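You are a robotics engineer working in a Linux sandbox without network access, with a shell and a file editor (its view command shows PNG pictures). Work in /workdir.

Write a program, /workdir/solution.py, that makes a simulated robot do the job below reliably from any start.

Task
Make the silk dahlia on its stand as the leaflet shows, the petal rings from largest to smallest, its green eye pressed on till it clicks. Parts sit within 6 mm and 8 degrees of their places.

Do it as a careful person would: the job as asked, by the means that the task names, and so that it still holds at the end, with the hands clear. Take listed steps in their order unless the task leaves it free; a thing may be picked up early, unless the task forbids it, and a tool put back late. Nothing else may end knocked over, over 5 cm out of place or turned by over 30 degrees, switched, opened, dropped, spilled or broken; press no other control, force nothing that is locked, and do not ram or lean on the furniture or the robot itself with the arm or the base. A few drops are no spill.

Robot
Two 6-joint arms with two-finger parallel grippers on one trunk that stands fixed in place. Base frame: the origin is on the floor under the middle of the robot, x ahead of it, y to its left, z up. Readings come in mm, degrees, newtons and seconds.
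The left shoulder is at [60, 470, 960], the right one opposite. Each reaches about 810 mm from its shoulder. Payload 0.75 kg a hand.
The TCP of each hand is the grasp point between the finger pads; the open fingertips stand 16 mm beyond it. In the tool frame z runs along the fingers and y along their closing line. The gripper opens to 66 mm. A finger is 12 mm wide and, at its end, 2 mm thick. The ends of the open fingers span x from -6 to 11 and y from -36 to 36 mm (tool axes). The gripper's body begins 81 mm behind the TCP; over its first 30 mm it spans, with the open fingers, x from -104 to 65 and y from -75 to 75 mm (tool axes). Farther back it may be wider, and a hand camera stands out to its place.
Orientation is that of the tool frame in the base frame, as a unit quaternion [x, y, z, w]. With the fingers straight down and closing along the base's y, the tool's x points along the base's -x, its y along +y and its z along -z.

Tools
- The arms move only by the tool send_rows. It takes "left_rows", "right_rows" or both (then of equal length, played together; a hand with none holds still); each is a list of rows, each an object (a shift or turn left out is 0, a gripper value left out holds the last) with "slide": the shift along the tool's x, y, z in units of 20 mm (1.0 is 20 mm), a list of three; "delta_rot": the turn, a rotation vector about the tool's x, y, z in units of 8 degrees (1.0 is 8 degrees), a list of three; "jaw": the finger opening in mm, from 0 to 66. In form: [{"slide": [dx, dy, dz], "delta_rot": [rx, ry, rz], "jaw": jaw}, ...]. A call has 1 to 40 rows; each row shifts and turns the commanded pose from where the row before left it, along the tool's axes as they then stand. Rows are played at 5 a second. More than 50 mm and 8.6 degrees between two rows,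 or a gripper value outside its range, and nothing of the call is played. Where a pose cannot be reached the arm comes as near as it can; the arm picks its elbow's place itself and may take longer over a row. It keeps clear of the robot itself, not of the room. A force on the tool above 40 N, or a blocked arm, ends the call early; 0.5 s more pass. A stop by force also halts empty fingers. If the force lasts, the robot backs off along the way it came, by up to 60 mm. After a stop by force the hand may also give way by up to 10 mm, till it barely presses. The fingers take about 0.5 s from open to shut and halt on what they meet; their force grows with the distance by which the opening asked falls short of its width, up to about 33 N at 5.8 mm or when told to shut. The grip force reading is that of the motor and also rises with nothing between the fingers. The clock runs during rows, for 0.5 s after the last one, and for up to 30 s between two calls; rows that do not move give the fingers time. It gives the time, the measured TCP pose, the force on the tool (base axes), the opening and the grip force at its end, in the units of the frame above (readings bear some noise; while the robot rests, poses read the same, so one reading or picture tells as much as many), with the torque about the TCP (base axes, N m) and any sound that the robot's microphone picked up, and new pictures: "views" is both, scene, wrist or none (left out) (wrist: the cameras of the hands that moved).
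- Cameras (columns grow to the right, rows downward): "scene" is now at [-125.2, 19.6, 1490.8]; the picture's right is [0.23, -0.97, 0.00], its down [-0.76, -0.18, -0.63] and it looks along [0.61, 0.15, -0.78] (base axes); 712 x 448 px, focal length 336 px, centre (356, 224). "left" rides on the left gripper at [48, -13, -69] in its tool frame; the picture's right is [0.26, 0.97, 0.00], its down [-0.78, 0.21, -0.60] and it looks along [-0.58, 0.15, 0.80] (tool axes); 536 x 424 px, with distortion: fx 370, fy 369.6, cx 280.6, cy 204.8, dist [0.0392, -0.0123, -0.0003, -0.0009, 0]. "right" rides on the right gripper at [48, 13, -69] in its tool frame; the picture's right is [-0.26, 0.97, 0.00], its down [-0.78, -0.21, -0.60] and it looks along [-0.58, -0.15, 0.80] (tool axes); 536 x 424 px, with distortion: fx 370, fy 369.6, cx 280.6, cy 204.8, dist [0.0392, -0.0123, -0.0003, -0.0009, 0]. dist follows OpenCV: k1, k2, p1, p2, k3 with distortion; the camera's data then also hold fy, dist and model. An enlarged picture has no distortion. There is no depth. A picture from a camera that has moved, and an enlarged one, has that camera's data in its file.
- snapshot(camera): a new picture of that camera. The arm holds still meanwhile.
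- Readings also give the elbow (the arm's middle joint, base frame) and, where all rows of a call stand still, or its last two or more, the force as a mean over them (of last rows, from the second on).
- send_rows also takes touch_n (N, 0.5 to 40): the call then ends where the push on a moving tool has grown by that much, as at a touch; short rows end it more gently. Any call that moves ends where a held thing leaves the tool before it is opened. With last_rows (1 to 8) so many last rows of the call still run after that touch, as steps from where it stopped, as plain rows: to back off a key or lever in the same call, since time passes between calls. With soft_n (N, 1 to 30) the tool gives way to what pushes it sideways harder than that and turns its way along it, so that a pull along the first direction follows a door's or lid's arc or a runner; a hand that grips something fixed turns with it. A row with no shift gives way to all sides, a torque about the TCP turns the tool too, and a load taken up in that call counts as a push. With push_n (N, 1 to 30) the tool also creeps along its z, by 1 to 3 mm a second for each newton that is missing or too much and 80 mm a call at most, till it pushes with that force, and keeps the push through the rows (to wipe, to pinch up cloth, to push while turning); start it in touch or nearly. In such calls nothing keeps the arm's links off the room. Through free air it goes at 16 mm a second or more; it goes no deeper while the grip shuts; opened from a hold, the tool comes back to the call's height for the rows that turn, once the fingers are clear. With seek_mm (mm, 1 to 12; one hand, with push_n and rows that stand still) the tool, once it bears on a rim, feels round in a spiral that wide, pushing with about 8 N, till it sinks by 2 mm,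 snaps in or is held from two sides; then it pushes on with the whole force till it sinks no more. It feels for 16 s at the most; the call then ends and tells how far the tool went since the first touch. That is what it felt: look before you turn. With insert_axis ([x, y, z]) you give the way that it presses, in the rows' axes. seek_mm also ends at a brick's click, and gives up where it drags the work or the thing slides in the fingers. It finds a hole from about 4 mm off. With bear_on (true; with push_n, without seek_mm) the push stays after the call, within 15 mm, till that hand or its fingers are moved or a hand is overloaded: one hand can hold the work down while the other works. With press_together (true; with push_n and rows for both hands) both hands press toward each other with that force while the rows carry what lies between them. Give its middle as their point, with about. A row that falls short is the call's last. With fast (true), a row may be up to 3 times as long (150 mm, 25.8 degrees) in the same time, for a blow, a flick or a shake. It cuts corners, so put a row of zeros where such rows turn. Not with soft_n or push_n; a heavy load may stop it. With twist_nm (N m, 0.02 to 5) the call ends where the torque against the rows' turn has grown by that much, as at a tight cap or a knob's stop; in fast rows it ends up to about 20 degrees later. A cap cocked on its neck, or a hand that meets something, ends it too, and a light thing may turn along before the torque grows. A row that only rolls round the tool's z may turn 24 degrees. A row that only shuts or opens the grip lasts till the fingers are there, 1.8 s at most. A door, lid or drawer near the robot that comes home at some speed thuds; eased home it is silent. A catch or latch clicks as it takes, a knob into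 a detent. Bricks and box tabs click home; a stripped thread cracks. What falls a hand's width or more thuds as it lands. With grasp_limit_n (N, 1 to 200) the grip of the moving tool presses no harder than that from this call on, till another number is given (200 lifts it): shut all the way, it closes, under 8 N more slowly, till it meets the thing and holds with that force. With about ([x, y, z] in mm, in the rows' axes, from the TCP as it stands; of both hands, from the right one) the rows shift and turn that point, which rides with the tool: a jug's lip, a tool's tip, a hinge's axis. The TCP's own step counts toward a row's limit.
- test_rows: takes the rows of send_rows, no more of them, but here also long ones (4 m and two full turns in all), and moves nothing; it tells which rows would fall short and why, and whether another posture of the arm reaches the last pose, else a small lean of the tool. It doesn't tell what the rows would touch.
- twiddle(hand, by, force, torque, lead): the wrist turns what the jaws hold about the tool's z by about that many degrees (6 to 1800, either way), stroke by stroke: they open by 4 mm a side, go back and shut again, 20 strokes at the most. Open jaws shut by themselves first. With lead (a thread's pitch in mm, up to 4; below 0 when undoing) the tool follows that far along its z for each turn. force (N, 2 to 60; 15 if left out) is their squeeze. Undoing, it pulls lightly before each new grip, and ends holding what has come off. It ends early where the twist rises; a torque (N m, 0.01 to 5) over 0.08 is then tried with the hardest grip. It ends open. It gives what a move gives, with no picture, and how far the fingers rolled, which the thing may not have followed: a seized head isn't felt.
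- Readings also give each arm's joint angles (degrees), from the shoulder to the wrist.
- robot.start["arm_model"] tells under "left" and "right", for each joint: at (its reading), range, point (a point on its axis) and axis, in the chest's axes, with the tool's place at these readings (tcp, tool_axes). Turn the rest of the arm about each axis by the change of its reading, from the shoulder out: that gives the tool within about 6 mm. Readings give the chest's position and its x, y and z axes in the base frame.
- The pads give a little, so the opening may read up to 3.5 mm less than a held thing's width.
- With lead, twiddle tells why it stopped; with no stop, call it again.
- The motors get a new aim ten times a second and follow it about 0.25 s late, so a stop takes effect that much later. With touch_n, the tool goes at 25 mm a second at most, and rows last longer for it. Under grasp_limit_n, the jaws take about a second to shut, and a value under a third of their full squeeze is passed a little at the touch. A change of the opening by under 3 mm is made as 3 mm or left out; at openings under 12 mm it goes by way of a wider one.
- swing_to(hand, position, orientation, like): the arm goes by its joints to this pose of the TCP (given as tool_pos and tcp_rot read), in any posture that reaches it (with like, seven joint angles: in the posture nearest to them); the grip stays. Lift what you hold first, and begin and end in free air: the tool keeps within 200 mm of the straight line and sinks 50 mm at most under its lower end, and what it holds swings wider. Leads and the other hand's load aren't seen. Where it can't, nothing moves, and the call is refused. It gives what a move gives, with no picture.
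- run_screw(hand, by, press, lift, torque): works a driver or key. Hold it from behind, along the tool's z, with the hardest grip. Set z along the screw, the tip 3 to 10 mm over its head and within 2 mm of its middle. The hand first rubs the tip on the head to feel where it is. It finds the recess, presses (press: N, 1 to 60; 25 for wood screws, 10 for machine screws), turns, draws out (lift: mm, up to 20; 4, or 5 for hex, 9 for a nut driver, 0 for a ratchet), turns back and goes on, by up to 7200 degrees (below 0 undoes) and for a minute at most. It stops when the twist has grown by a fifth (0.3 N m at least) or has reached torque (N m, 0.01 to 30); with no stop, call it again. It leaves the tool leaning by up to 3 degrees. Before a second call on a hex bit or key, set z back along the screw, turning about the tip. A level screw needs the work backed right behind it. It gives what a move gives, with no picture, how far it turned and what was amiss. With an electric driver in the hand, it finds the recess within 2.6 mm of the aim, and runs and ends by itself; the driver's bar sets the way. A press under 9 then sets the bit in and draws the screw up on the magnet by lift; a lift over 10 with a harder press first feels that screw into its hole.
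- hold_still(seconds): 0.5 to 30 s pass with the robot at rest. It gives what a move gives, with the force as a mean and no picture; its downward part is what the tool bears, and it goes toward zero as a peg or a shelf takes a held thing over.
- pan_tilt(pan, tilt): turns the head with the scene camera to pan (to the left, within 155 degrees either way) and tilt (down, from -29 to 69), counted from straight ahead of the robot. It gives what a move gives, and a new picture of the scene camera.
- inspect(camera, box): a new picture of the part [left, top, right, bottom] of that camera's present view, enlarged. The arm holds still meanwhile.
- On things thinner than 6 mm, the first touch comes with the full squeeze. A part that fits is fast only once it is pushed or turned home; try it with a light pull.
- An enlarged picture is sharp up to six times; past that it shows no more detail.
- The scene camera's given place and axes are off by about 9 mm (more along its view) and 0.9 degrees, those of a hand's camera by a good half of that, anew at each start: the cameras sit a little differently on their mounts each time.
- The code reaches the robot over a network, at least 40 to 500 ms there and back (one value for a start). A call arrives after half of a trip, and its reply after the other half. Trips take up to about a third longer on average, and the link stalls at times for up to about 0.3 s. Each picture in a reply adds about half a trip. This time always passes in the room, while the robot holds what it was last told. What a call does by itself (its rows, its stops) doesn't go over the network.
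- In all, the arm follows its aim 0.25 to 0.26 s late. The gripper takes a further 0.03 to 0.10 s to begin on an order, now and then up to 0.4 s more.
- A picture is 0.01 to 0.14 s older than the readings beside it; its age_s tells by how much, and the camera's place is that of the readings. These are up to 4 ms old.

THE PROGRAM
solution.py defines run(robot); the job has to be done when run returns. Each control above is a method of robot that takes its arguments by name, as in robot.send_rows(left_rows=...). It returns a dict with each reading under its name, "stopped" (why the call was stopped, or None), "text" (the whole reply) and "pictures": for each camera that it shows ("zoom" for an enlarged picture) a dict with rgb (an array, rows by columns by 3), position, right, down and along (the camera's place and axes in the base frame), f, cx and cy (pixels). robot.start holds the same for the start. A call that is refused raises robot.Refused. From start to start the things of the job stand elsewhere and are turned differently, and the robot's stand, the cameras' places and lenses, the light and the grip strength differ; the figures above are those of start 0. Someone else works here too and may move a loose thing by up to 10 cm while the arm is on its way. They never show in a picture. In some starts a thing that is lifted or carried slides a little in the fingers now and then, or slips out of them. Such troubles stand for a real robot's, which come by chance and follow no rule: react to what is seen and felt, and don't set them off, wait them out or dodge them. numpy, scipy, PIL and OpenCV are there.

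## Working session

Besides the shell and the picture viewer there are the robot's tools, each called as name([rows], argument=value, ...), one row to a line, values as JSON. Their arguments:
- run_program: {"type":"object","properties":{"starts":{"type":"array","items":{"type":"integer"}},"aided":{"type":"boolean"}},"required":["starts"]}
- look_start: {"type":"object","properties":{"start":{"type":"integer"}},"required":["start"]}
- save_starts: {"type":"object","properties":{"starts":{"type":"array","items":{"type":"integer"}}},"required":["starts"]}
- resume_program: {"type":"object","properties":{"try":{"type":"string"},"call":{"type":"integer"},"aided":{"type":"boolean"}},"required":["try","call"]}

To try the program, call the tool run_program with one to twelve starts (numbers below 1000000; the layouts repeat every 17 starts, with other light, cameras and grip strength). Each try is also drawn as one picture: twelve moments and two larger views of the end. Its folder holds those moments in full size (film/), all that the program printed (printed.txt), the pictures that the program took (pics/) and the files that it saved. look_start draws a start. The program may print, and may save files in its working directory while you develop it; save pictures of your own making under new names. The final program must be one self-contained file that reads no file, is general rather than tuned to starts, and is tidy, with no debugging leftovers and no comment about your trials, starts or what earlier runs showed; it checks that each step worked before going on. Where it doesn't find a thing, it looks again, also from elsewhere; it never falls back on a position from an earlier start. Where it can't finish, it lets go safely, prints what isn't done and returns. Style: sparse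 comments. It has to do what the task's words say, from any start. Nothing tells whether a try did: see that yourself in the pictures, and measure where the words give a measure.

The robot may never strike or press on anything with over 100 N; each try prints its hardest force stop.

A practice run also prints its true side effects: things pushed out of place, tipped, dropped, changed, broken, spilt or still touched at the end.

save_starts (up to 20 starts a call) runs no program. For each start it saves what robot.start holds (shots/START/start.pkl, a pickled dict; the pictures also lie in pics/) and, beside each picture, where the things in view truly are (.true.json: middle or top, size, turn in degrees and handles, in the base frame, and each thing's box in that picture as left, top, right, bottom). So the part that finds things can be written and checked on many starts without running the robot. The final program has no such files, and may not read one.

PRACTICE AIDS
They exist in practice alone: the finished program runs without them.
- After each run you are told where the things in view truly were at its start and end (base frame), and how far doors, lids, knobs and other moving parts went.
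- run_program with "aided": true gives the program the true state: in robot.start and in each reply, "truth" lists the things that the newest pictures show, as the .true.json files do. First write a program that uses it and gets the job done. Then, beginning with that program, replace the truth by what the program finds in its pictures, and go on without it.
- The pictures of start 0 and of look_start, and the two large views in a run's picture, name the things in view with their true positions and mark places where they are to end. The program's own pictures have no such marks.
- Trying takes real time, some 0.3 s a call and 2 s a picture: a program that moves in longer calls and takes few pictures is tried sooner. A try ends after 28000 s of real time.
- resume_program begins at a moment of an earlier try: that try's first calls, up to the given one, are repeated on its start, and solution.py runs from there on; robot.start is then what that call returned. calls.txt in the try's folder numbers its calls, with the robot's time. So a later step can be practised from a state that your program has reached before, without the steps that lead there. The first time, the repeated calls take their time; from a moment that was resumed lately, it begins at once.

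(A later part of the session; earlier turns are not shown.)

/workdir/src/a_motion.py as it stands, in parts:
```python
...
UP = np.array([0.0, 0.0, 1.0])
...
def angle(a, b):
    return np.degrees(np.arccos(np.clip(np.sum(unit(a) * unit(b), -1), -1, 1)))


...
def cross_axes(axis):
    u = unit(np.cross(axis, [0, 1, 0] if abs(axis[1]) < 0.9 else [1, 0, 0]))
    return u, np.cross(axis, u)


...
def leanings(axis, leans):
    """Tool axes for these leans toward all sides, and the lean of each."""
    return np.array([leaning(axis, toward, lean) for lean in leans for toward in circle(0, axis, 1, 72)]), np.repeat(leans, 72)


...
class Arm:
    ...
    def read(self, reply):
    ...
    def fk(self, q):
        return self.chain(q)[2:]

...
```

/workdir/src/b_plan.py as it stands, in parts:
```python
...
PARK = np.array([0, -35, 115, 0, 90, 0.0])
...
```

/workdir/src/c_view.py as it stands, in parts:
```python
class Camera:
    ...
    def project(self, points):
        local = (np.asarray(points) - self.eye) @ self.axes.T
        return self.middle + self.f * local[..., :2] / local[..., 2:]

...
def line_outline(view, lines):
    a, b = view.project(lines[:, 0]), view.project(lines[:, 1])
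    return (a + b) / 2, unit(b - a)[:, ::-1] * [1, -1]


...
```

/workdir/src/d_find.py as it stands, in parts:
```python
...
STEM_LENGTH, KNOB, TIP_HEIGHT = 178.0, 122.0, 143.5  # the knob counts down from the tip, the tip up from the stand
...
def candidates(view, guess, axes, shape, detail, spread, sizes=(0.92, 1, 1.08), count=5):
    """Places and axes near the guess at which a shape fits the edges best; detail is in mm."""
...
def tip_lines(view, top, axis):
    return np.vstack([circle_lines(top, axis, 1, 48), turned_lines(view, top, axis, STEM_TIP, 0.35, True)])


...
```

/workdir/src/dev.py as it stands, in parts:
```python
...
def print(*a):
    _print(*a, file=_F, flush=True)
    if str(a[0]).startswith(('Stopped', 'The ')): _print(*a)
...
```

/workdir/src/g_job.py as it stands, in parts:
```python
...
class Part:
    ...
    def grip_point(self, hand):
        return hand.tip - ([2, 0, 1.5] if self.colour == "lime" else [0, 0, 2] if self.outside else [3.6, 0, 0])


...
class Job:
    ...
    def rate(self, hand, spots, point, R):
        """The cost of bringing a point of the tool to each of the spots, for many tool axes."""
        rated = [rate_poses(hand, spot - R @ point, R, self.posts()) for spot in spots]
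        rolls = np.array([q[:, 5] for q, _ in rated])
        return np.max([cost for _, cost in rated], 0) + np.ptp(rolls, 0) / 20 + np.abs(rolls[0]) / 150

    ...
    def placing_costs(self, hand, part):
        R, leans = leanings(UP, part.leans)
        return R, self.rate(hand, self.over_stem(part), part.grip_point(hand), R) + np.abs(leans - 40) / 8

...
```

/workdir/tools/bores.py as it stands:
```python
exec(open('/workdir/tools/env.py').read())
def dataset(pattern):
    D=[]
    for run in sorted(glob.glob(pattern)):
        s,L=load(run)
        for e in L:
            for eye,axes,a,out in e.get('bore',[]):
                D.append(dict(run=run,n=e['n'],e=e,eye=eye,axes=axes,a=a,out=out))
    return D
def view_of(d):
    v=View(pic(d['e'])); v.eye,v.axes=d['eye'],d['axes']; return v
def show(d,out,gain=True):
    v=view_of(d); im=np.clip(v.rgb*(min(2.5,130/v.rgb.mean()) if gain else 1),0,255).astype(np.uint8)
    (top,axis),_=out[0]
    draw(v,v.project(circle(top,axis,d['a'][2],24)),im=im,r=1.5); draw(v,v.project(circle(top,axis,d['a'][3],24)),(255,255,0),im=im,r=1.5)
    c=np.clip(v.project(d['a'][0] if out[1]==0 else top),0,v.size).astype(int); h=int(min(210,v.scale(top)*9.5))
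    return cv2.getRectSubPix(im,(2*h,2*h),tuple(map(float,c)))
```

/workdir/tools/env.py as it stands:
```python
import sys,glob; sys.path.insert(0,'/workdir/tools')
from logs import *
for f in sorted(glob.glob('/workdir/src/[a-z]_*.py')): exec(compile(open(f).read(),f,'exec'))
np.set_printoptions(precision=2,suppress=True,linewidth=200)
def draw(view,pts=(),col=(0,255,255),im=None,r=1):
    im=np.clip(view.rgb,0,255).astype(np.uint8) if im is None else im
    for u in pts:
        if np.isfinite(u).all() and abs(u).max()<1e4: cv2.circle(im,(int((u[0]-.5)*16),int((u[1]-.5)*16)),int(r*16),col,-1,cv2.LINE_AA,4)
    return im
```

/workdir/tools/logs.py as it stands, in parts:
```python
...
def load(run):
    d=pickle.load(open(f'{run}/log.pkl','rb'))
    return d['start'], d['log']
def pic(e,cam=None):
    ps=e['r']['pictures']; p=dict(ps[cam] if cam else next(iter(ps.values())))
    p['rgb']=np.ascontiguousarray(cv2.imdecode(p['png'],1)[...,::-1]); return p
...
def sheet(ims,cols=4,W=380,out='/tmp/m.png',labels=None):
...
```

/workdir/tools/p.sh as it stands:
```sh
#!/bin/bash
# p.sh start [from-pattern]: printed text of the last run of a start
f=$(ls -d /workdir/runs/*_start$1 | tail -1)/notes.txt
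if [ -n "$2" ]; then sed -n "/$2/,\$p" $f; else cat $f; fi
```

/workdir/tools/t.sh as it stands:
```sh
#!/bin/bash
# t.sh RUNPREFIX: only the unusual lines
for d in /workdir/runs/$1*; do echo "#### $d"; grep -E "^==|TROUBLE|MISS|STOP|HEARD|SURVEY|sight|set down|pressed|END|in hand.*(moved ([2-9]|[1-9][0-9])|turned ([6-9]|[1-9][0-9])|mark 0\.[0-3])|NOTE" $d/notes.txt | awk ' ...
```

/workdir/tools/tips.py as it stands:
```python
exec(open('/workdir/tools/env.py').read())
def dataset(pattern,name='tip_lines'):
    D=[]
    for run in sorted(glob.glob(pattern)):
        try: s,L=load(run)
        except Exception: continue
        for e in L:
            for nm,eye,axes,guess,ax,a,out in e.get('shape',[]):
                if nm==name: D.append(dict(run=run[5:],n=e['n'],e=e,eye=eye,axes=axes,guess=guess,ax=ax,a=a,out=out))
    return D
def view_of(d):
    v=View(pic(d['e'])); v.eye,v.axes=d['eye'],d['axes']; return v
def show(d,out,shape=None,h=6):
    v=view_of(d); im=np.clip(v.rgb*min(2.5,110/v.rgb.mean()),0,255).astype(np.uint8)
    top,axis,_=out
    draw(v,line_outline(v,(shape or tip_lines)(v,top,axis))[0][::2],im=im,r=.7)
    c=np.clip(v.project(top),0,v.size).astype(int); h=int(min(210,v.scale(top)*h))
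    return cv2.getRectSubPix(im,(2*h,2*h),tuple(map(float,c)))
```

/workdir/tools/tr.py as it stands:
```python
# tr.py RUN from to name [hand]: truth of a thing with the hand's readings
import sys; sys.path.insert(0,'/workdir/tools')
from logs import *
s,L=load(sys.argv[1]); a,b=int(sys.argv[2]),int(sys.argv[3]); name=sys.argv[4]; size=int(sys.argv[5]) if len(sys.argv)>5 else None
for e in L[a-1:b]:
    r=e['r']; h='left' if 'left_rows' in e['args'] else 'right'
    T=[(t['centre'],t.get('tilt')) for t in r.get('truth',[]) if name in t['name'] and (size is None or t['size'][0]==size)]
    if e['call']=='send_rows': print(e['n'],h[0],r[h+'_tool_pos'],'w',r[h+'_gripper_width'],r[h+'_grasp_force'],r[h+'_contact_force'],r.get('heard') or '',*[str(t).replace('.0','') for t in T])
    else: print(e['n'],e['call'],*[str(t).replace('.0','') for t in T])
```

```bash
cd /workdir; sed -i 's/|SURVEY|sight|/|SURVEY (ste.* None|[^s].*)$|sight.*(tip|share 0.[0-5])|/' tools/t.sh; tools/t.sh 041 | grep -v -E "SURVEY .*\] \[" | cut -c1-150
```

```text
#### /workdir/runs/041_start35
== align []
== put_on ['calyx']
  [286] TROUBLE the calyx sits badly in the fingers
  [291] set down calyx [ 414.5  -161.5   746.65] tilt 5
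  [312] NOTE stand moved [395.73 -24.07 780.  ] [364.83 -26.16 780.  ]
  [314]    sight stem's tip [374.59 -26.43 925.49] share 0.46
  [314] TROUBLE the stem's tip is not where it was expected
  [331]    sight stem's tip [376.5  -27.08 924.41] share 0.51
  [331] TROUBLE the stem's tip is not where it was expected
  [348]    sight stem's tip [374.09 -29.91 922.32] share 0.48
  [348] TROUBLE the stem's tip is not where it was expected
  [365]    sight stem's tip [373.84 -33.23 917.78] share 0.58
  [407] MISS [ -0.47  -0.89 -44.27] [-2.1 -2.4  0.2]
  [412]    sight stem's tip [371.38 -37.79 915.08] share 0.44
  [412] TROUBLE the stem's tip is not where it was expected
  [417] set down calyx [ 524.5  -542.5   747.35] tilt 10
  [439] SURVEY 124 mm ring [569.87 330.72 757.  ] None
  [440] TROUBLE row 1 steps farther than a row can; nothing moved
END calls 443 cpu 48
#### /workdir/runs/041_start37
== align []
== set_stem []
  [135]    sight stem's tip [495.39  15.32 974.61] share 0.76
  [154] TROUBLE the stem doesn't go into the stand
  [170] SURVEY stem None None
  [171]    sight stem's tip [ 248.11 -470.43 1088.53] share 0.72
== put_on ['124 mm ring']
  [380] in hand [ 2.41 -0.13 11.15] moved 1.7 turned 8.0 lean 33.6 side 0.0 seen 31.7 -1.2 mark 0.89 12.9
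== put_on ['96 mm ring']
  [478] in hand [ 3.26 -0.15 12.22] moved 1.3 turned 8.5 lean 30.1 side 0.0 seen 27.1 -2.0 mark 0.80 13.2
== put_on ['eye']
  [722] TROUBLE the eye has moved
  [784] HEARD snap
  [784] pressed [ -0.96  -0.67 -10.93] [-1.  -0.3 12.7]
END calls 794 cpu 71
#### /workdir/runs/041_start41
== align []
== put_on ['82 mm ring']
  [501] TROUBLE the 82 mm ring is not in the fingers
== put_on ['eye']
  [712] TROUBLE a place is out of the right hand's reach
  [736] TROUBLE a place is out of the right hand's reach
  [760] TROUBLE a place is out of the right hand's reach
  [784] TROUBLE a place is out of the right hand's reach
  [808] TROUBLE a place is out of the right hand's reach
  [832] TROUBLE a place is out of the right hand's reach
END calls 836 cpu 85
#### /workdir/runs/041_start44
  [12] SURVEY 124 mm ring None None
== align []
== put_on ['eye']
  [678] TROUBLE a place is out of the right hand's reach
  [704] TROUBLE a place is out of the right hand's reach
  [730] TROUBLE a place is out of the right hand's reach
  [756] TROUBLE a place is out of the right hand's reach
  [782] TROUBLE a place is out of the right hand's reach
  [808] TROUBLE a place is out of the right hand's reach
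END calls 812 cpu 83
#### /workdir/runs/041_start46
== set_stem []
  [126]    sight stem's tip [ 551.43 -356.14  977.64] share 0.79
  [147] TROUBLE the stem doesn't go into the stand
  [163] SURVEY stem None None
  [164]    sight stem's tip [ 245.75 -469.22 1098.35] share 0.79
  [170]    sight stand's hole [488.54  65.2  763.9 ] share 0.53
  [170] TROUBLE the stand's hole is not where it was expected
  [185] SURVEY stem None None
  [186]    sight stem's tip [ 246.32 -470.01 1098.73] share 0.67
  [189]    sight stem's tip [486.9   68.17 974.52] share 0.72
  [193] TROUBLE the stem's foot is not to be seen
  [208] SURVEY stem None None
  [209]    sight stem's tip [ 245.31 -469.46 1098.6 ] share 0.71
  [212]    sight stem's tip [485.79  69.58 971.63] share 0.70
  [215]    sight stand's hole [492.05  76.34 803.59] share 0.36
  [215] TROUBLE the stand's hole is not where it was expected
  [230] SURVEY stem None None
  [231]    sight stem's tip [ 245.57 -468.33 1096.98] share 0.74
  [234]    sight stem's tip [490.96  65.03 973.7 ] share 0.68
  [238] TROUBLE the stem's foot is not to be seen
  [253] SURVEY stem None None
  [254]    sight stem's tip [ 247.63 -469.54 1097.79] share 0.73
  [257]    sight stem's tip [487.59  66.61 974.11] share 0.72
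  [261] TROUBLE the stem's foot is not to be seen
  [262] set down stem [ 496.5  -522.5   757.66] tilt 84
END calls 278 cpu 38
#### /workdir/runs/041_start47
== align []
== put_on ['second leaf collar']
  [228] TROUBLE a place is out of the right hand's reach
  [255] TROUBLE a place is out of the right hand's reach
  [279] TROUBLE a place is out of the right hand's reach
  [306] TROUBLE a place is out of the right hand's reach
  [333] TROUBLE a place is out of the right hand's reach
  [360] TROUBLE a place is out of the right hand's reach
END calls 364 cpu 53
#### /workdir/runs/041_start48
  [12] SURVEY eye None None
== align []
  [114] SURVEY eye None None
== set_stem []
  [120]    sight stem's tip [ 555.42 -250.36  929.16] share 0.49
  [120] TROUBLE the stem's tip is not where it was expected
  [137] SURVEY eye None None
  [160] TROUBLE the stem's foot is not to be seen
  [176] SURVEY stem None None
  [177]    sight stem's tip [ 252.36 -469.47 1093.06] share 0.78
  [189]    sight stem's tip [387.44  76.91 971.68] share 0.61
== put_on ['calyx']
  [367] MISS [ 0.3   1.42 -0.95] [0.4 2.3 6.9]
  [377] in hand [ 3.91  0.38 13.97] moved 1.0 turned 26.0 lean 63.7 side 0.5 seen 64.1 1.1 mark 0.84 12.4
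== put_on ['124 mm ring']
  [429] in hand [ 3.23 -0.02 15.21] moved 2.2 turned 0.0 lean 37.9 side 0.0 seen 37.4 0.8 mark 0.80 12.4
== put_on ['stamen crown']
  [706] in hand [ 2.47  0.3  19.96] moved 2.2 turned 0.9 lean 39.6 side 1.0 seen 39.8 2.5 mark 0.82 27.6
== put_on ['eye']
  [775] HEARD snap
  [775] pressed [ -0.6    0.44 -10.94] [ 0.4 -0.2 13.1]
END calls 785 cpu 70
#### /workdir/runs/041_start50
== set_stem []
  [122]    sight stem's tip [ 554.17 -306.4   926.  ] share 0.00
  [122] TROUBLE the stem's tip is not where it was expected
  [155]    sight stem's tip [ 548.21 -320.13  978.23] share 0.79
== put_on ['62 mm ring']
  [573] in hand [-0.56 -0.19 28.38] moved 5.0 turned 12.7 lean 50.8 side -2.0 seen 51.0 -2.1 mark 0.99 58.6
== put_on ['48 mm ring']
  [625] in hand [ 1.02 -1.21 24.42] moved 4.4 turned 1.6 lean 40.5 side 1.0 seen 41.4 1.9 mark 1.00 45.4
== put_on ['stamen crown']
  [673] in hand [ 5.91 -0.15 17.07] moved 4.0 turned 7.0 lean 22.4 side -7.0 seen 22.7 -7.9 mark 0.94 28.1
== put_on ['eye']
  [745] HEARD snap
  [745] pressed [  0.73   0.79 -11.23] [ 1.4  0.7 12.2]
END calls 755 cpu 65
```

```bash
cd /workdir && grep -E "foot|planted|stem in hand|\] stem |\] tip" runs/041*/notes.txt | cut -c12-120; python3 - <<'E'
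exec(open('/workdir/tools/env.py').read())
ims=[];lab=[]
for run,ns in (('041_start46',range(130,195)),('041_start48',[118,119,120,*range(152,161)]),('041_start50',(120,121,122))):
    s,L=load('runs/'+run)
    for e in L:
        if e['n'] in ns and e['r']['pictures'] and e['args'].get('camera')!='scene' and (e['args'].get('camera')=='left' or e['n']<125):
            ims.append(pic(e)['rgb']); lab.append(f"{run[-2:]} {e['n']} {e['args'].get('camera')}")
sheet(ims,6,233,labels=lab)
E
```

```text
art35/notes.txt:  [123] stem [-0.26  0.23 -1.15]
art35/notes.txt:  [125] stem in hand [17.03  0.36  0.91] 3.5
art35/notes.txt:  [127] stem in hand [16.83 -0.01  1.18] 3.4
art35/notes.txt:  [129] stem in hand [16.87  0.    1.06] 3.4
art35/notes.txt:  [138] foot [ 0.5  -3.46] angle 89
art35/notes.txt:  [152] planted [  1.09   0.14 -29.33] [1.  0.6 1.9]
art35/notes.txt:  [159] tip [  3.11  -1.1  142.34]
art37/notes.txt:  [128] stem [-0.66  0.1  -1.3 ]
art37/notes.txt:  [130] stem in hand [18.33  0.24 -0.5 ] 3.4
art37/notes.txt:  [132] stem in hand [18.2  -0.07 -0.11] 3.4
art37/notes.txt:  [135] stem in hand [17.95 -0.14  0.3 ] 3.4
art37/notes.txt:  [143] foot [-1.44 -1.3 ] angle 49
art37/notes.txt:  [153] planted [ 3.44  1.92 -2.52] [1.6 4.6 7. ]
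art37/notes.txt:  [171] stem in hand [17.93  0.03  1.14] 3.6
art37/notes.txt:  [173] stem in hand [17.91 -0.17  1.02] 3.6
art37/notes.txt:  [182] foot [-3.7   1.34] angle 84
art37/notes.txt:  [199] planted [ -0.06   1.15 -26.37] [1.5 1.1 1. ]
art37/notes.txt:  [207] tip [ -1.4    0.2  142.33]
art41/notes.txt:  [124] stem [-0.14 -0.18 -1.37]
art41/notes.txt:  [126] stem in hand [19.73 -1.05 -2.26] 4.0
art41/notes.txt:  [128] stem in hand [20.32 -0.4  -3.97] 4.0
art41/notes.txt:  [130] stem in hand [20.33 -0.3  -3.97] 4.0
art41/notes.txt:  [138] foot [ 4.66 -0.25] angle 66
art41/notes.txt:  [157] planted [  0.28   0.06 -30.04] [0.2 1.3 1.1]
art41/notes.txt:  [164] tip [ -0.14   0.58 143.29]
art44/notes.txt:  [129] stem [ 0.16 -0.28 -1.57]
art44/notes.txt:  [131] stem in hand [19.96 -0.38 -4.99] 3.8
art44/notes.txt:  [133] stem in hand [19.87  0.01 -4.84] 3.8
art44/notes.txt:  [135] stem in hand [19.8   0.07 -4.66] 3.8
art44/notes.txt:  [144] foot [0.34 0.56] angle 90
art44/notes.txt:  [156] planted [  0.75  -0.09 -29.8 ] [0.3 0.2 2.1]
art44/notes.txt:  [164] tip [ -1.52  -0.43 144.51]
art46/notes.txt:  [122] stem [-1.13 -0.33 -2.97]
art46/notes.txt:  [124] stem in hand [19.93 -0.42 -2.73] 3.4
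art46/notes.txt:  [126] stem in hand [19.87 -0.15 -2.62] 3.4
art46/notes.txt:  [128] stem in hand [19.71 -0.18 -2.34] 3.4
art46/notes.txt:  [137] foot [ 2.09 -0.93] angle 89
art46/notes.txt:  [146] planted [ 1.35  2.52 -1.3 ] [1.2 3.7 7.5]
art46/notes.txt:  [164] stem in hand [17.45 -0.09 -1.96] 3.8
art46/notes.txt:  [167] stem in hand [17.21 -0.21 -1.56] 3.8
art46/notes.txt:  [186] stem in hand [16.64 -0.16 -2.57] 3.8
art46/notes.txt:  [189] stem in hand [16.78 -0.11 -2.89] 3.8
art46/notes.txt:  [193] TROUBLE the stem's foot is not to be seen
art46/notes.txt:  [209] stem in hand [16.5  -0.1  -2.58] 3.8
art46/notes.txt:  [212] stem in hand [16.14 -0.01 -3.67] 3.8
art46/notes.txt:  [231] stem in hand [16.   -0.02 -3.66] 3.8
art46/notes.txt:  [234] stem in hand [15.28 -0.06 -2.44] 3.8
art46/notes.txt:  [238] TROUBLE the stem's foot is not to be seen
art46/notes.txt:  [254] stem in hand [15.27 -0.07 -2.66] 3.8
art46/notes.txt:  [257] stem in hand [15.17 -0.06 -2.52] 3.8
art46/notes.txt:  [261] TROUBLE the stem's foot is not to be seen
art46/notes.txt:Stopped, as the stem's foot is not to be seen. Not in place: stem, first leaf collar, second 
art47/notes.txt:  [124] stem [-0.8  -0.19 -1.14]
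art47/notes.txt:  [126] stem in hand [17.82  0.35 -1.43] 3.5
art47/notes.txt:  [128] stem in hand [18.35  0.17 -2.4 ] 3.5
art47/notes.txt:  [130] stem in hand [18.28  0.13 -2.25] 3.5
art47/notes.txt:  [139] foot [-0.12 -2.97] angle 92
art47/notes.txt:  [151] planted [  0.05  -0.43 -32.91] [-3.9 -2.2 -0.4]
art47/notes.txt:  [158] tip [  3.26   1.36 143.95]
art48/notes.txt:  [150] stem [0.31 0.13 0.24]
art48/notes.txt:  [152] stem in hand [15.9   0.45  1.51] 3.7
art48/notes.txt:  [154] stem in hand [15.8   0.37  1.66] 3.7
art48/notes.txt:  [156] stem in hand [15.73  0.37  1.78] 3.7
art48/notes.txt:  [160] TROUBLE the stem's foot is not to be seen
art48/notes.txt:  [177] stem in hand [15.25  0.23  2.37] 3.7
art48/notes.txt:  [179] stem in hand [15.64  0.45  1.41] 3.7
art48/notes.txt:  [187] foot [-8.17  2.37] angle 87
art48/notes.txt:  [189] stem in hand [16.14  0.54  0.73] 3.7
art48/notes.txt:  [197] foot [-1.26  0.43] angle 81
art48/notes.txt:  [209] planted [ -0.     1.35 -29.22] [0.1 2.  2.1]
art48/notes.txt:  [216] tip [  2.78   2.42 142.71]
art50/notes.txt:  [151] stem [ 0.1  -0.02 -2.11]
art50/notes.txt:  [153] stem in hand [20.28 -0.49 -2.13] 4.1
art50/notes.txt:  [155] stem in hand [20.21 -0.85 -2.18] 3.8
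art50/notes.txt:  [157] stem in hand [20.37 -0.85 -2.65] 3.8
art50/notes.txt:  [165] foot [-6.5  -0.15] angle 39
art50/notes.txt:  [167] stem in hand [20.6  -0.78 -3.33] 3.8
art50/notes.txt:  [175] foot [-1.4   0.11] angle 38
art50/notes.txt:  [186] planted [  0.46   0.79 -29.22] [-0.5  0.4  1.4]
art50/notes.txt:  [193] tip [  1.1    1.36 142.69]
```

View /tmp/m.png

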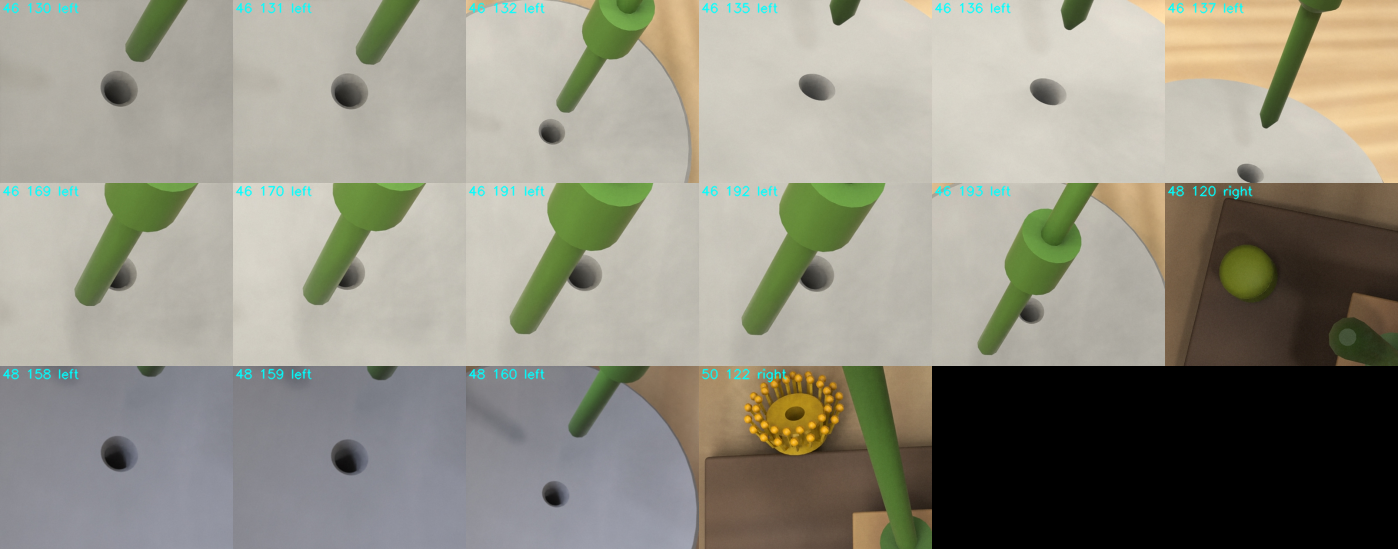

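```bash
cd /workdir && python3 tools/tr.py runs/041_start46 133 148 "dahlia stem" | cut -c1-140; python3 tools/tr.py runs/041_start37 143 155 "dahlia stem" | cut -c1-140; python3 - <<'E'
import sys; sys.path.insert(0,'/workdir/tools')
from logs import *
from scipy.spatial.transform import Rotation as Ro
np.set_printoptions(precision=1,suppress=True)
for run,a,b,t in (('runs/041_start46',137,147,[19.71,-0.18,-2.34]),('runs/041_start37',143,154,[18,0,0.3]),('runs/041_start41',138,157,[20.3,0,-4])):
    s,L=load(run); ax=np.array([np.sin(np.radians(44)),0,-np.cos(np.radians(44))])
    print(run)
    for e in L[a-1:b]:
        r=e['r']
        if e['call']=='send_rows': print(e['n'],np.array(r['right_tool_pos'])+Ro.from_quat(r['right_tcp_rot']).apply(t-178*ax),r['right_joint angles'],r['right_contact_force'])
E
```

```text
133 l [524.8, 199.0, 1086.0] w 59.8 0.1 [4.3, -4.8, 1.2]  ([486, 69, 888], 2)
134 l [376.9, 130.9, 851.8] w 59.8 0.2 [-1.4, 2.8, 3.3]  ([486, 69, 887], 1)
135 inspect ([486, 69, 887], 1)
136 inspect ([486, 69, 887], 1)
137 inspect ([486, 69, 887], 1)
138 r [473.7, 62.9, 958.1] w 3.8 29.7 [0.9, 0.9, 1.6]  ([486, 70, 884], 1)
139 r [474.6, 62.1, 953.0] w 3.8 29.9 [0.4, 0.3, 1.7]  ([487, 69, 879], 1)
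140 r [474.7, 62.1, 950.0] w 3.8 29.8 [0.7, 0.8, 1.6]  ([487, 69, 876], 1)
141 r [473.6, 62.4, 948.5] w 3.8 30.2 [1.0, 0.2, 1.8]  ([485, 70, 875], 1)
142 r [474.8, 62.3, 946.5] w 3.8 30.2 [0.3, 0.9, 1.6]  ([487, 70, 872], 1)
143 r [474.6, 62.4, 945.1] w 3.8 29.5 [0.8, 1.3, 2.8]  ([487, 70, 871], 1)
144 r [474.5, 62.3, 944.7] w 3.8 30.2 [1.1, 0.8, 1.0]  ([487, 70, 870], 1)
145 r [474.6, 63.2, 942.8] w 3.8 30.0 [1.3, 2.0, 4.3]  ([487, 70, 869], 1)
146 r [475.1, 63.5, 942.7] w 3.8 30.3 [1.2, 3.7, 7.5]  ([487, 71, 869], 1)
147 r [475.4, 63.4, 977.7] w 3.8 29.9 [0.3, 0.9, -3.0]  ([487, 70, 903], 0)
148 l [376.9, 128.0, 852.4] w 59.8 0.0 [-0.6, 1.3, 1.1]  ([487, 70, 904], 0)
143 inspect ([488, 19, 891], 2)
144 r [482.3, 12.7, 953.9] w 3.6 33.4 [6.0, 9.1, -0.3]  ([491, 20, 885], 1)
145 r [482.3, 12.9, 952.4] w 3.6 33.5 [6.1, 8.0, -0.3]  ([492, 21, 883], 1)
146 r [483.5, 11.1, 946.3] w 3.6 33.1 [4.9, 9.2, 0.4]  ([493, 19, 877], 1)
147 r [482.3, 10.6, 943.5] w 3.6 32.6 [5.3, 9.6, -1.2]  ([491, 19, 874], 1)
148 r [483.3, 10.7, 944.7] w 3.6 33.0 [4.6, 7.9, 0.8]  ([493, 19, 876], 1)
149 r [482.7, 10.9, 944.3] w 3.6 33.4 [3.6, 6.9, 0.5]  ([492, 20, 875], 1)
150 r [482.8, 11.3, 944.0] w 3.6 33.4 [2.6, 7.3, -0.1]  ([492, 20, 875], 1)
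151 r [482.4, 11.4, 937.6] w 3.6 33.3 [4.0, 7.3, 2.8]  ([491, 20, 869], 1)
152 r [482.5, 10.3, 937.5] w 3.6 32.4 [4.1, 8.0, 5.1]  ([491, 20, 869], 1)
153 r [483.3, 9.5, 937.3] w 3.6 32.9 [1.6, 4.6, 7.0]  ([492, 20, 869], 2)
154 r [482.1, 12.3, 976.3] w 3.6 33.2 [1.5, 2.3, -2.1]  ([491, 22, 908], 2)
155 l [472.4, 134.5, 858.1] w 59.6 0.1 [-0.3, 0.3, 0.9]  ([491, 22, 908], 2)
runs/041_start46
138 [482.1  74.1 795.6] [55.1, 41.0, 0.0, 57.9, -15.8, 38.6, -156.0] [0.9, 0.9, 1.6]
139 [484.1  72.4 790.5] [55.0, 41.2, 0.0, 58.6, -16.5, 37.8, -155.7] [0.4, 0.3, 1.7]
140 [484.2  72.4 787.5] [55.0, 41.3, 0.0, 59.0, -16.8, 37.3, -155.4] [0.7, 0.8, 1.6]
141 [481.8  73.4 786. ] [55.0, 41.4, 0.0, 59.0, -16.0, 37.2, -155.6] [1.0, 0.2, 1.8]
142 [484.   72.5 784. ] [55.0, 41.6, 0.0, 59.0, -16.7, 37.0, -155.5] [0.3, 0.9, 1.6]
143 [483.7  72.9 782.6] [55.0, 41.6, 0.0, 59.3, -16.7, 36.6, -155.5] [0.8, 1.3, 2.8]
144 [483.6  72.8 782.2] [55.0, 41.7, 0.0, 59.3, -16.7, 36.6, -155.5] [1.1, 0.8, 1.0]
145 [484.2  74.6 780.4] [55.0, 41.7, 0.0, 59.8, -16.8, 35.8, -155.1] [1.3, 2.0, 4.3]
146 [484.9  75.5 780.3] [54.9, 41.7, 0.0, 60.0, -16.6, 35.3, -155.3] [1.2, 3.7, 7.5]
147 [483.8  74.1 815.2] [54.9, 40.7, 0.0, 54.6, -14.3, 42.0, -158.3] [0.3, 0.9, -3.0]
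runs/041_start37
144 [486.7  18.2 787.8] [58.7, 47.5, 0.0, 45.1, -36.9, 67.2, -111.1] [6.0, 9.1, -0.3]
145 [487.1  18.8 786.3] [58.7, 47.5, 0.0, 45.5, -37.0, 66.7, -110.8] [6.1, 8.0, -0.3]
146 [489.4  17.  780.3] [58.7, 47.5, 0.0, 46.9, -37.9, 65.8, -109.4] [4.9, 9.2, 0.4]
147 [486.8  15.9 777.4] [58.7, 47.4, 0.0, 47.3, -37.7, 65.7, -109.3] [5.3, 9.6, -1.2]
148 [489.2  16.4 778.7] [58.7, 47.4, 0.0, 47.3, -38.0, 65.5, -109.1] [4.6, 7.9, 0.8]
149 [487.9  17.2 778.3] [58.7, 47.4, 0.0, 47.4, -37.8, 65.5, -109.1] [3.6, 6.9, 0.5]
150 [488.   17.7 778. ] [58.7, 47.4, 0.0, 47.5, -37.8, 65.3, -109.0] [2.6, 7.3, -0.1]
151 [488.   18.3 771.6] [58.7, 47.3, 0.0, 49.0, -38.2, 64.1, -108.1] [4.0, 7.3, 2.8]
152 [489.2  17.9 771.6] [58.7, 47.0, 0.0, 49.6, -38.7, 63.7, -107.2] [4.1, 8.0, 5.1]
153 [491.5  18.  771.5] [58.7, 46.6, 0.0, 50.6, -39.5, 62.9, -106.1] [1.6, 4.6, 7.0]
154 [489.1  22.4 810.5] [58.8, 45.8, 0.0, 44.5, -36.8, 67.8, -111.2] [1.5, 2.3, -2.1]
runs/041_start41
139 [409.9  51.2 794.2] [68.4, 48.9, 0.0, 42.8, -40.9, 75.6, -103.2] [-2.0, -7.6, -0.7]
140 [414.2  53.6 794.2] [68.4, 49.1, 0.0, 42.8, -41.6, 74.9, -103.2] [-1.0, -1.3, 0.6]
141 [412.7  53.3 785.6] [68.4, 49.1, 0.0, 44.3, -41.6, 73.9, -101.9] [-0.4, -1.8, -0.5]
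142 [411.4  50.5 783. ] [68.4, 49.1, 0.0, 44.7, -41.7, 74.1, -101.6] [-2.2, -5.0, -0.8]
143 [411.6  51.2 782.3] [68.4, 49.3, 0.0, 44.6, -41.6, 73.9, -101.8] [0.3, 2.3, 1.2]
144 [411.1  51.1 782. ] [68.4, 49.3, 0.0, 44.5, -41.5, 73.9, -102.0] [-3.1, -7.7, -0.7]
145 [412.3  53.2 782.1] [68.4, 49.3, 0.0, 44.7, -41.6, 73.5, -101.6] [1.0, 1.2, 0.5]
146 [411.7  50.8 780.7] [68.3, 49.3, 0.0, 44.9, -41.7, 73.7, -101.7] [-1.5, -4.6, -1.3]
147 [412.3  51.3 780.9] [68.3, 49.3, 0.0, 44.8, -41.7, 73.7, -101.6] [-2.2, -4.3, -0.1]
148 [412.4  53.3 780.9] [68.3, 49.3, 0.0, 44.8, -41.6, 73.3, -101.6] [0.2, 3.3, 0.7]
149 [412.1  53.1 779.9] [68.3, 49.3, 0.0, 45.0, -41.6, 73.2, -101.6] [2.4, 3.6, 1.2]
150 [412.1  51.4 779.7] [68.3, 49.3, 0.0, 45.0, -41.6, 73.5, -101.4] [-1.1, -3.4, -0.7]
151 [412.   51.5 779.7] [68.3, 49.3, 0.0, 45.0, -41.6, 73.5, -101.5] [-0.8, -3.5, -0.2]
152 [412.   51.4 779.7] [68.3, 49.3, 0.0, 45.0, -41.6, 73.5, -101.5] [0.4, 3.2, 1.6]
153 [412.4  51.3 774. ] [68.2, 49.3, 0.0, 46.1, -41.8, 72.7, -100.6] [0.2, -0.3, 1.0]
154 [412.   51.8 769.9] [68.2, 49.3, 0.0, 46.8, -41.9, 71.9, -100.0] [0.7, 2.5, 0.4]
155 [412.   51.9 764.3] [68.2, 49.5, 0.0, 47.5, -42.1, 71.3, -99.4] [-0.4, -0.8, 1.9]
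156 [412.   52.4 757.3] [68.2, 49.8, 0.0, 48.3, -42.3, 70.4, -98.6] [0.8, 1.0, 1.7]
157 [412.4  52.  750.5] [68.2, 49.9, 0.0, 49.5, -42.7, 69.3, -97.6] [0.2, 1.3, 1.1]
```

```bash
cd /workdir && python3 - <<'E'
exec(open('/workdir/tools/tips.py').read())
D=[d for d in dataset('runs/041*') if d['a'][1]>20]
ims=[];lab=[]
for d in D:
    v=view_of(d); im=np.clip(v.rgb*min(2.5,110/v.rgb.mean()),0,255).astype(np.uint8)
    draw(v,[v.project(d['guess'])],(255,0,0),im,5)
    for c,_ in candidates(v,d['guess'],[UP],tip_lines,.14,30,(.96,1,1.04),8): draw(v,[v.project(c)],(255,255,0),im,3)
    draw(v,line_outline(v,tip_lines(v,*d['out'][:2]))[0][::2],im=im,r=1)
    ims.append(im); lab.append(f"{d['run']} {d['n']} {d['out'][2]:.2f} a{angle(v.eye-d['guess'],UP):.0f}")
sheet(ims,5,280,labels=lab)
E
```

```text
(no output)
```

View /tmp/m.png

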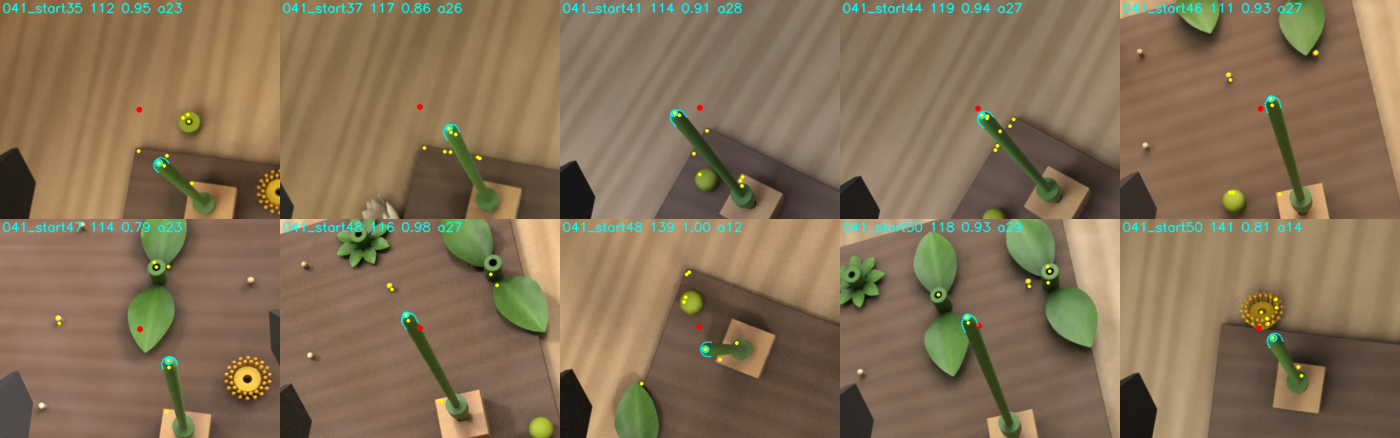

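```bash
cd /workdir && python3 tools/tr.py runs/041_start48 115 121 "dahlia stem" | cut -c1-140; python3 tools/tr.py runs/041_start50 117 123 "dahlia stem" | cut -c1-140;  python3 - <<'E'
exec(open('/workdir/tools/tips.py').read())
for run,lo,hi in (('48',115,121),('50',117,123),('35',111,118),('47',113,119)):
  for d in dataset('runs/041_start'+run):
    if lo<=d['n']<=hi: print(run,d['n'],d['guess'],d['out'][0],'%.2f'%d['out'][2],d['eye'],d['e']['r'].get('right_joint angles'))
  s,L=load('runs/041_start'+run)
  for e in L[lo-1:hi]:
    if e['call']=='send_rows': print(e['n'],e['r']['right_joint angles'],[len(v) for v in e['args'].values()])
E
```

```text
115 r [566.0, -308.6, 981.7] w 59.8 0.2 [-5.0, -0.1, 0.4]  ([552, -258, 837], 2)
116 inspect ([552, -258, 837], 2)
117 inspect ([552, -258, 837], 2)
118 r [545.9, -264.1, 946.5] w 59.8 0.0 [-5.3, -4.3, -0.7]  ([548, -256, 837], 3)
119 r [548.6, -244.9, 959.3] w 59.8 0.0 [-5.1, -3.8, -0.5]  ([548, -256, 837], 3)
120 inspect ([548, -256, 837], 3)
121 l [269.9, 458.9, 1091.1] w 60.1 0.1 [0.7, -1.1, -0.1]  ([548, -256, 837], 3)
117 r [559.7, -353.2, 965.5] w 60.2 0.1 [-6.3, 0.8, -0.5]  ([552, -308, 837], 2)
118 inspect ([552, -308, 837], 2)
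119 inspect ([552, -308, 837], 2)
120 r [550.9, -301.5, 954.5] w 60.2 0.1 [-7.7, -4.1, -1.3]  ([549, -314, 837], 3)
121 r [551.6, -288.2, 957.9] w 60.2 0.0 [0.7, 0.9, 1.1]  ([549, -314, 837], 3)
122 inspect ([549, -314, 837], 3)
123 l [261.4, 471.3, 1094.3] w 60.2 0.1 [1.0, -0.1, 0.0]  ([549, -314, 837], 3)
48 116 [ 556.69 -257.81  926.  ] [ 551.79 -249.57  921.13] 0.98 [ 579.8  -319.61 1057.26] None
48 117 [ 551.79 -249.57  921.13] [ 551.99 -250.18  922.28] 0.97 [ 579.8  -319.61 1057.26] None
48 120 [ 552.76 -252.1   926.  ] [ 555.42 -250.36  929.16] 0.49 [ 532.44 -238.18 1031.99] None
115 [1.7, 33.2, 0.0, 68.6, 47.9, 81.2, 82.3] [25]
118 [33.6, 44.3, 0.0, 48.7, -29.4, 96.9, -53.4] [40]
119 [39.3, 46.2, 0.0, 48.2, -42.9, 97.2, -75.9] [10]
121 [39.3, 46.2, 0.0, 48.1, -42.9, 97.2, -75.9] [2]
50 118 [ 557.5  -310.54  926.  ] [ 553.87 -305.37  924.2 ] 0.93 [ 572.41 -380.93 1055.79] None
50 119 [ 553.87 -305.37  924.2 ] [ 554.25 -306.75  926.61] 0.91 [ 572.51 -380.93 1055.79] None
50 122 [ 554.17 -306.4   926.  ] [ 554.17 -306.4   926.  ] 0.00 [ 538.32 -278.5  1036.67] None
117 [-2.8, 32.9, 0.0, 71.1, 45.2, 83.2, 74.6] [25]
120 [31.5, 46.4, 0.0, 46.1, -35.6, 102.9, -60.1] [40]
121 [34.9, 47.6, 0.0, 46.5, -42.8, 102.6, -71.6] [5]
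123 [34.9, 47.6, 0.0, 46.5, -42.8, 102.6, -71.6] [2]
35 112 [ 580.8  -429.49  926.  ] [ 572.43 -413.65  920.79] 0.95 [ 541.66 -387.5  1059.32] None
35 113 [ 572.43 -413.65  920.79] [ 571.66 -413.03  924.17] 0.98 [ 541.66 -387.49 1059.32] None
35 116 [ 571.26 -412.69  926.  ] [ 571.48 -412.64  923.03] 0.99 [ 588.16 -431.2  1034.43] None
111 [24.4, 31.2, 0.0, 72.3, -44.5, 85.4, -72.8] [25]
114 [-10.3, 48.5, 0.0, 29.4, 46.9, 115.1, 83.9] [40]
115 [-10.3, 46.1, 0.0, 48.7, 43.1, 103.3, 72.0] [5]
117 [-10.3, 47.4, 0.0, 50.5, 42.9, 100.0, 69.6] [5]
118 [-10.3, 47.6, 0.0, 51.8, 43.4, 99.2, 68.7] [4]
47 114 [ 496.96 -292.69  926.  ] [ 507.99 -302.33  926.13] 0.79 [ 527.59 -341.44 1061.13] None
47 115 [ 507.99 -302.33  926.13] [ 508.11 -302.51  926.79] 0.91 [ 527.69 -341.44 1061.23] None
47 117 [ 507.99 -302.28  926.  ] [ 508.29 -302.51  926.46] 1.00 [ 530.02 -318.07 1050.71] None
113 [0.0, 33.0, 0.0, 72.0, 44.6, 95.5, 66.1] [23]
116 [4.2, 40.3, 0.0, 59.2, 37.9, 104.1, 61.0] [5]
118 [4.2, 41.5, 0.0, 62.4, 37.6, 100.4, 57.9] [5]
119 [4.2, 42.1, 0.0, 63.0, 37.5, 99.9, 56.7] [3]
```

```bash
cd /workdir && cat > tools/fake.py <<'E'
exec(open('/workdir/tools/env.py').read())
import json,types
def note(*a): pass
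def layout(k):
    s=pickle.load(open(f'/workdir/shots/{k}/start.pkl','rb'))
    T=[]
    for f in glob.glob(f'/workdir/shots/{k}/**/*.true.json',recursive=True):
        for t in (lambda j: j if isinstance(j,list) else j.get('things',j))(json.load(open(f))):
            if not any(u['name']==t['name'] and u['centre']==t['centre'] for u in T): T.append(t)
    return s,T
def job_for(k):
    s,T=layout(k)
    job=Job(types.SimpleNamespace(start=s,Refused=RuntimeError)); job.head=types.SimpleNamespace(doubt=12)
    by=lambda n:[t for t in T if n in t['name']]
    job.stand=np.r_[by('stand')[0]['centre'][:2],780.]; job.tip=job.stand+UP*TIP_HEIGHT
    job.block=np.r_[by('dahlia stem')[0]['centre'][:2],780.]
    rings=sorted(by('petal ring'),key=lambda t:-t['size'][0])
    things=by('collar')+by('calyx')+rings+by('crown')+by('eye')
    job.loose.remove(job.stem)
    for p,t in zip(job.parts,things): p.place=np.r_[t['centre'][:2],748+p.length]; p.truth=t
    for h in job.hands: h.q=PARK.copy(); h.p,h.R=h.fk(PARK); h.look=lambda *a:None
    return job,len(things)
E
python3 - <<'E'
exec(open('/workdir/tools/fake.py').read())
find_leaves=lambda v,t,a: cross_axes(a)[0]
for k in (7,10):
    job,n=job_for(k); print(n,job.stand,job.block)
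    job.loose=[job.eye]; part=job.eye
    for hand in job.hands:
        R,c=job.placing_costs(hand,part); print(hand.hand,'placing',dict(zip(part.leans,c.reshape(len(part.leans),-1).min(1).round(1))))
        point=part.grip_point(hand); R=leanings(UP,part.leans)[0]; g=part.place-UP*4.7
        c=job.rate(hand,[g,g+UP*40],point,R); print('pick',c.reshape(len(part.leans),-1).min(1).round(1))
E
tools/p.sh 47 "second leaf" | head -8
```

```text
11 [414.  54. 780.] [ 602. -308.  780.]
left placing {np.int64(60): np.float64(8.8), np.int64(57): np.float64(7.8), np.int64(54): np.float64(6.8), np.int64(51): np.float64(5.9), np.int64(48): np.float64(5.0), np.int64(45): np.float64(4.1), np.int64(42): np.float64(3.3), np.int64(39): np.float64(2.8), np.int64(36): np.float64(2.8), np.int64(33): np.float64(2.9), np.int64(30): np.float64(3.3), np.int64(27): np.float64(3.6), np.int64(24): np.float64(3.9), np.int64(21): np.float64(4.2), np.int64(18): np.float64(4.6), np.int64(15): np.float64(4.9), np.int64(12): np.float64(5.2), np.int64(9): np.float64(5.5), np.int64(6): np.float64(5.7), np.int64(3): np.float64(5.9), np.int64(0): np.float64(6.0)}
pick [inf inf inf inf inf inf inf inf inf inf inf inf inf inf inf inf inf inf inf inf inf]
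right placing {np.int64(60): np.float64(9.0), np.int64(57): np.float64(8.0), np.int64(54): np.float64(7.0), np.int64(51): np.float64(6.1), np.int64(48): np.float64(5.2), np.int64(45): np.float64(4.3), np.int64(42): np.float64(3.5), np.int64(39): np.float64(2.9), np.int64(36): np.float64(2.9), np.int64(33): np.float64(3.1), np.int64(30): np.float64(3.5), np.int64(27): np.float64(3.8), np.int64(24): np.float64(4.2), np.int64(21): np.float64(4.6), np.int64(18): np.float64(inf), np.int64(15): np.float64(inf), np.int64(12): np.float64(inf), np.int64(9): np.float64(inf), np.int64(6): np.float64(inf), np.int64(3): np.float64(inf), np.int64(0): np.float64(inf)}
pick [ inf  inf  inf  inf  inf  inf  inf  inf  inf  inf  inf  inf  inf  inf  inf  inf  inf  inf  inf 13.2  inf]
11 [467.  85. 780.] [ 555. -283.  780.]
left placing {np.int64(60): np.float64(8.8), np.int64(57): np.float64(7.8), np.int64(54): np.float64(6.9), np.int64(51): np.float64(5.9), np.int64(48): np.float64(5.0), np.int64(45): np.float64(4.2), np.int64(42): np.float64(3.3), np.int64(39): np.float64(2.8), np.int64(36): np.float64(2.8), np.int64(33): np.float64(3.0), np.int64(30): np.float64(3.3), np.int64(27): np.float64(3.7), np.int64(24): np.float64(4.0), np.int64(21): np.float64(4.3), np.int64(18): np.float64(4.6), np.int64(15): np.float64(5.0), np.int64(12): np.float64(5.3), np.int64(9): np.float64(5.6), np.int64(6): np.float64(6.0), np.int64(3): np.float64(6.3), np.int64(0): np.float64(9.4)}
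pick [inf inf inf inf inf inf inf inf inf inf inf inf inf inf inf inf inf inf inf inf inf]
right placing {np.int64(60): np.float64(9.1), np.int64(57): np.float64(8.1), np.int64(54): np.float64(7.1), np.int64(51): np.float64(6.2), np.int64(48): np.float64(5.2), np.int64(45): np.float64(4.2), np.int64(42): np.float64(3.4), np.int64(39): np.float64(2.9), np.int64(36): np.float64(2.9), np.int64(33): np.float64(6.2), np.int64(30): np.float64(inf), np.int64(27): np.float64(inf), np.int64(24): np.float64(inf), np.int64(21): np.float64(inf), np.int64(18): np.float64(inf), np.int64(15): np.float64(inf), np.int64(12): np.float64(inf), np.int64(9): np.float64(inf), np.int64(6): np.float64(inf), np.int64(3): np.float64(inf), np.int64(0): np.float64(inf)}
pick [ inf  inf  inf  inf  inf  inf  inf  inf  inf  inf  inf  inf  inf  inf  inf  inf 13.5  8.2  7.5  5.8  4.5]
  [112] SURVEY second leaf collar [ 592.67 -167.68  766.  ] [ 564.4 -151.1  766. ]
  [112] SURVEY 124 mm ring [553.06 407.02 757.  ] [526.56 414.16 757.  ]
  [112] SURVEY 82 mm ring [544.01 240.73 757.  ] [517.63 249.34 757.  ]
  [112] SURVEY 48 mm ring [ 324.34 -237.67  757.  ] [ 303.96 -223.11  757.  ]
  [112] SURVEY stamen crown [ 558.82 -272.88  757.  ] [ 531.44 -254.3   757.  ]
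  [112] SURVEY eye [ 330.93 -303.21  762.  ] [ 311.37 -287.56  762.  ]
== set_stem []
  [124] stem [-0.8  -0.19 -1.14]
```

```bash
cd /workdir && python3 - <<'E'
exec(open('/workdir/tools/bores.py').read())
D=[d for d in dataset('runs/041_start47') if 218<d['n']<230]
for d in D: print(d['n'],d['out'][0][0],d['out'][1])
axis=D[-1]['out'][0][0][1]; top=D[-1]['out'][0][0][0]
sheet([pic(d['e'])['rgb'] for d in D],4,350)
exec(open('/workdir/tools/fake.py').read())
job,n=job_for(13); part=job.parts[1]
leans=np.arange(80,-81,-10)
for hand in job.hands:
    point=part.grip_point(hand); R=leanings(axis,leans)[0]; g=top-axis*6
    c=job.rate(hand,[g,g+axis*40],point,R); print('pick',dict(zip(leans.tolist(),c.reshape(len(leans),-1).min(1).round(1).tolist())))
E
```

```text
220 (array([ 588.26, -156.02,  756.38]), array([0.76, 0.03, 0.65])) 1.0
221 (array([ 588.19, -155.88,  758.81]), array([0.76, 0.03, 0.65])) 0.9895833333333334
223 (array([ 588.19, -155.88,  758.81]), array([0., 0., 1.])) 0.0
224 (array([ 588.19, -155.88,  758.81]), array([0., 0., 1.])) 0.0
226 (array([ 588.57, -156.38,  757.75]), array([-0.21, -0.49,  0.85])) 1.0
227 (array([ 588.81, -156.49,  758.28]), array([-0.21, -0.49,  0.84])) 0.9947916666666666
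pick {80: inf, 70: inf, 60: inf, 50: inf, 40: inf, 30: inf, 20: inf, 10: inf, 0: inf, -10: inf, -20: inf, -30: inf, -40: inf, -50: inf, -60: inf, -70: inf, -80: inf}
pick {80: inf, 70: inf, 60: 11.5, 50: 5.5, 40: 2.5, 30: 1.3, 20: 0.8, 10: 0.7, 0: 1.0, -10: 1.0, -20: 1.2, -30: 1.7, -40: 3.1, -50: 6.3, -60: 12.6, -70: inf, -80: inf}
```

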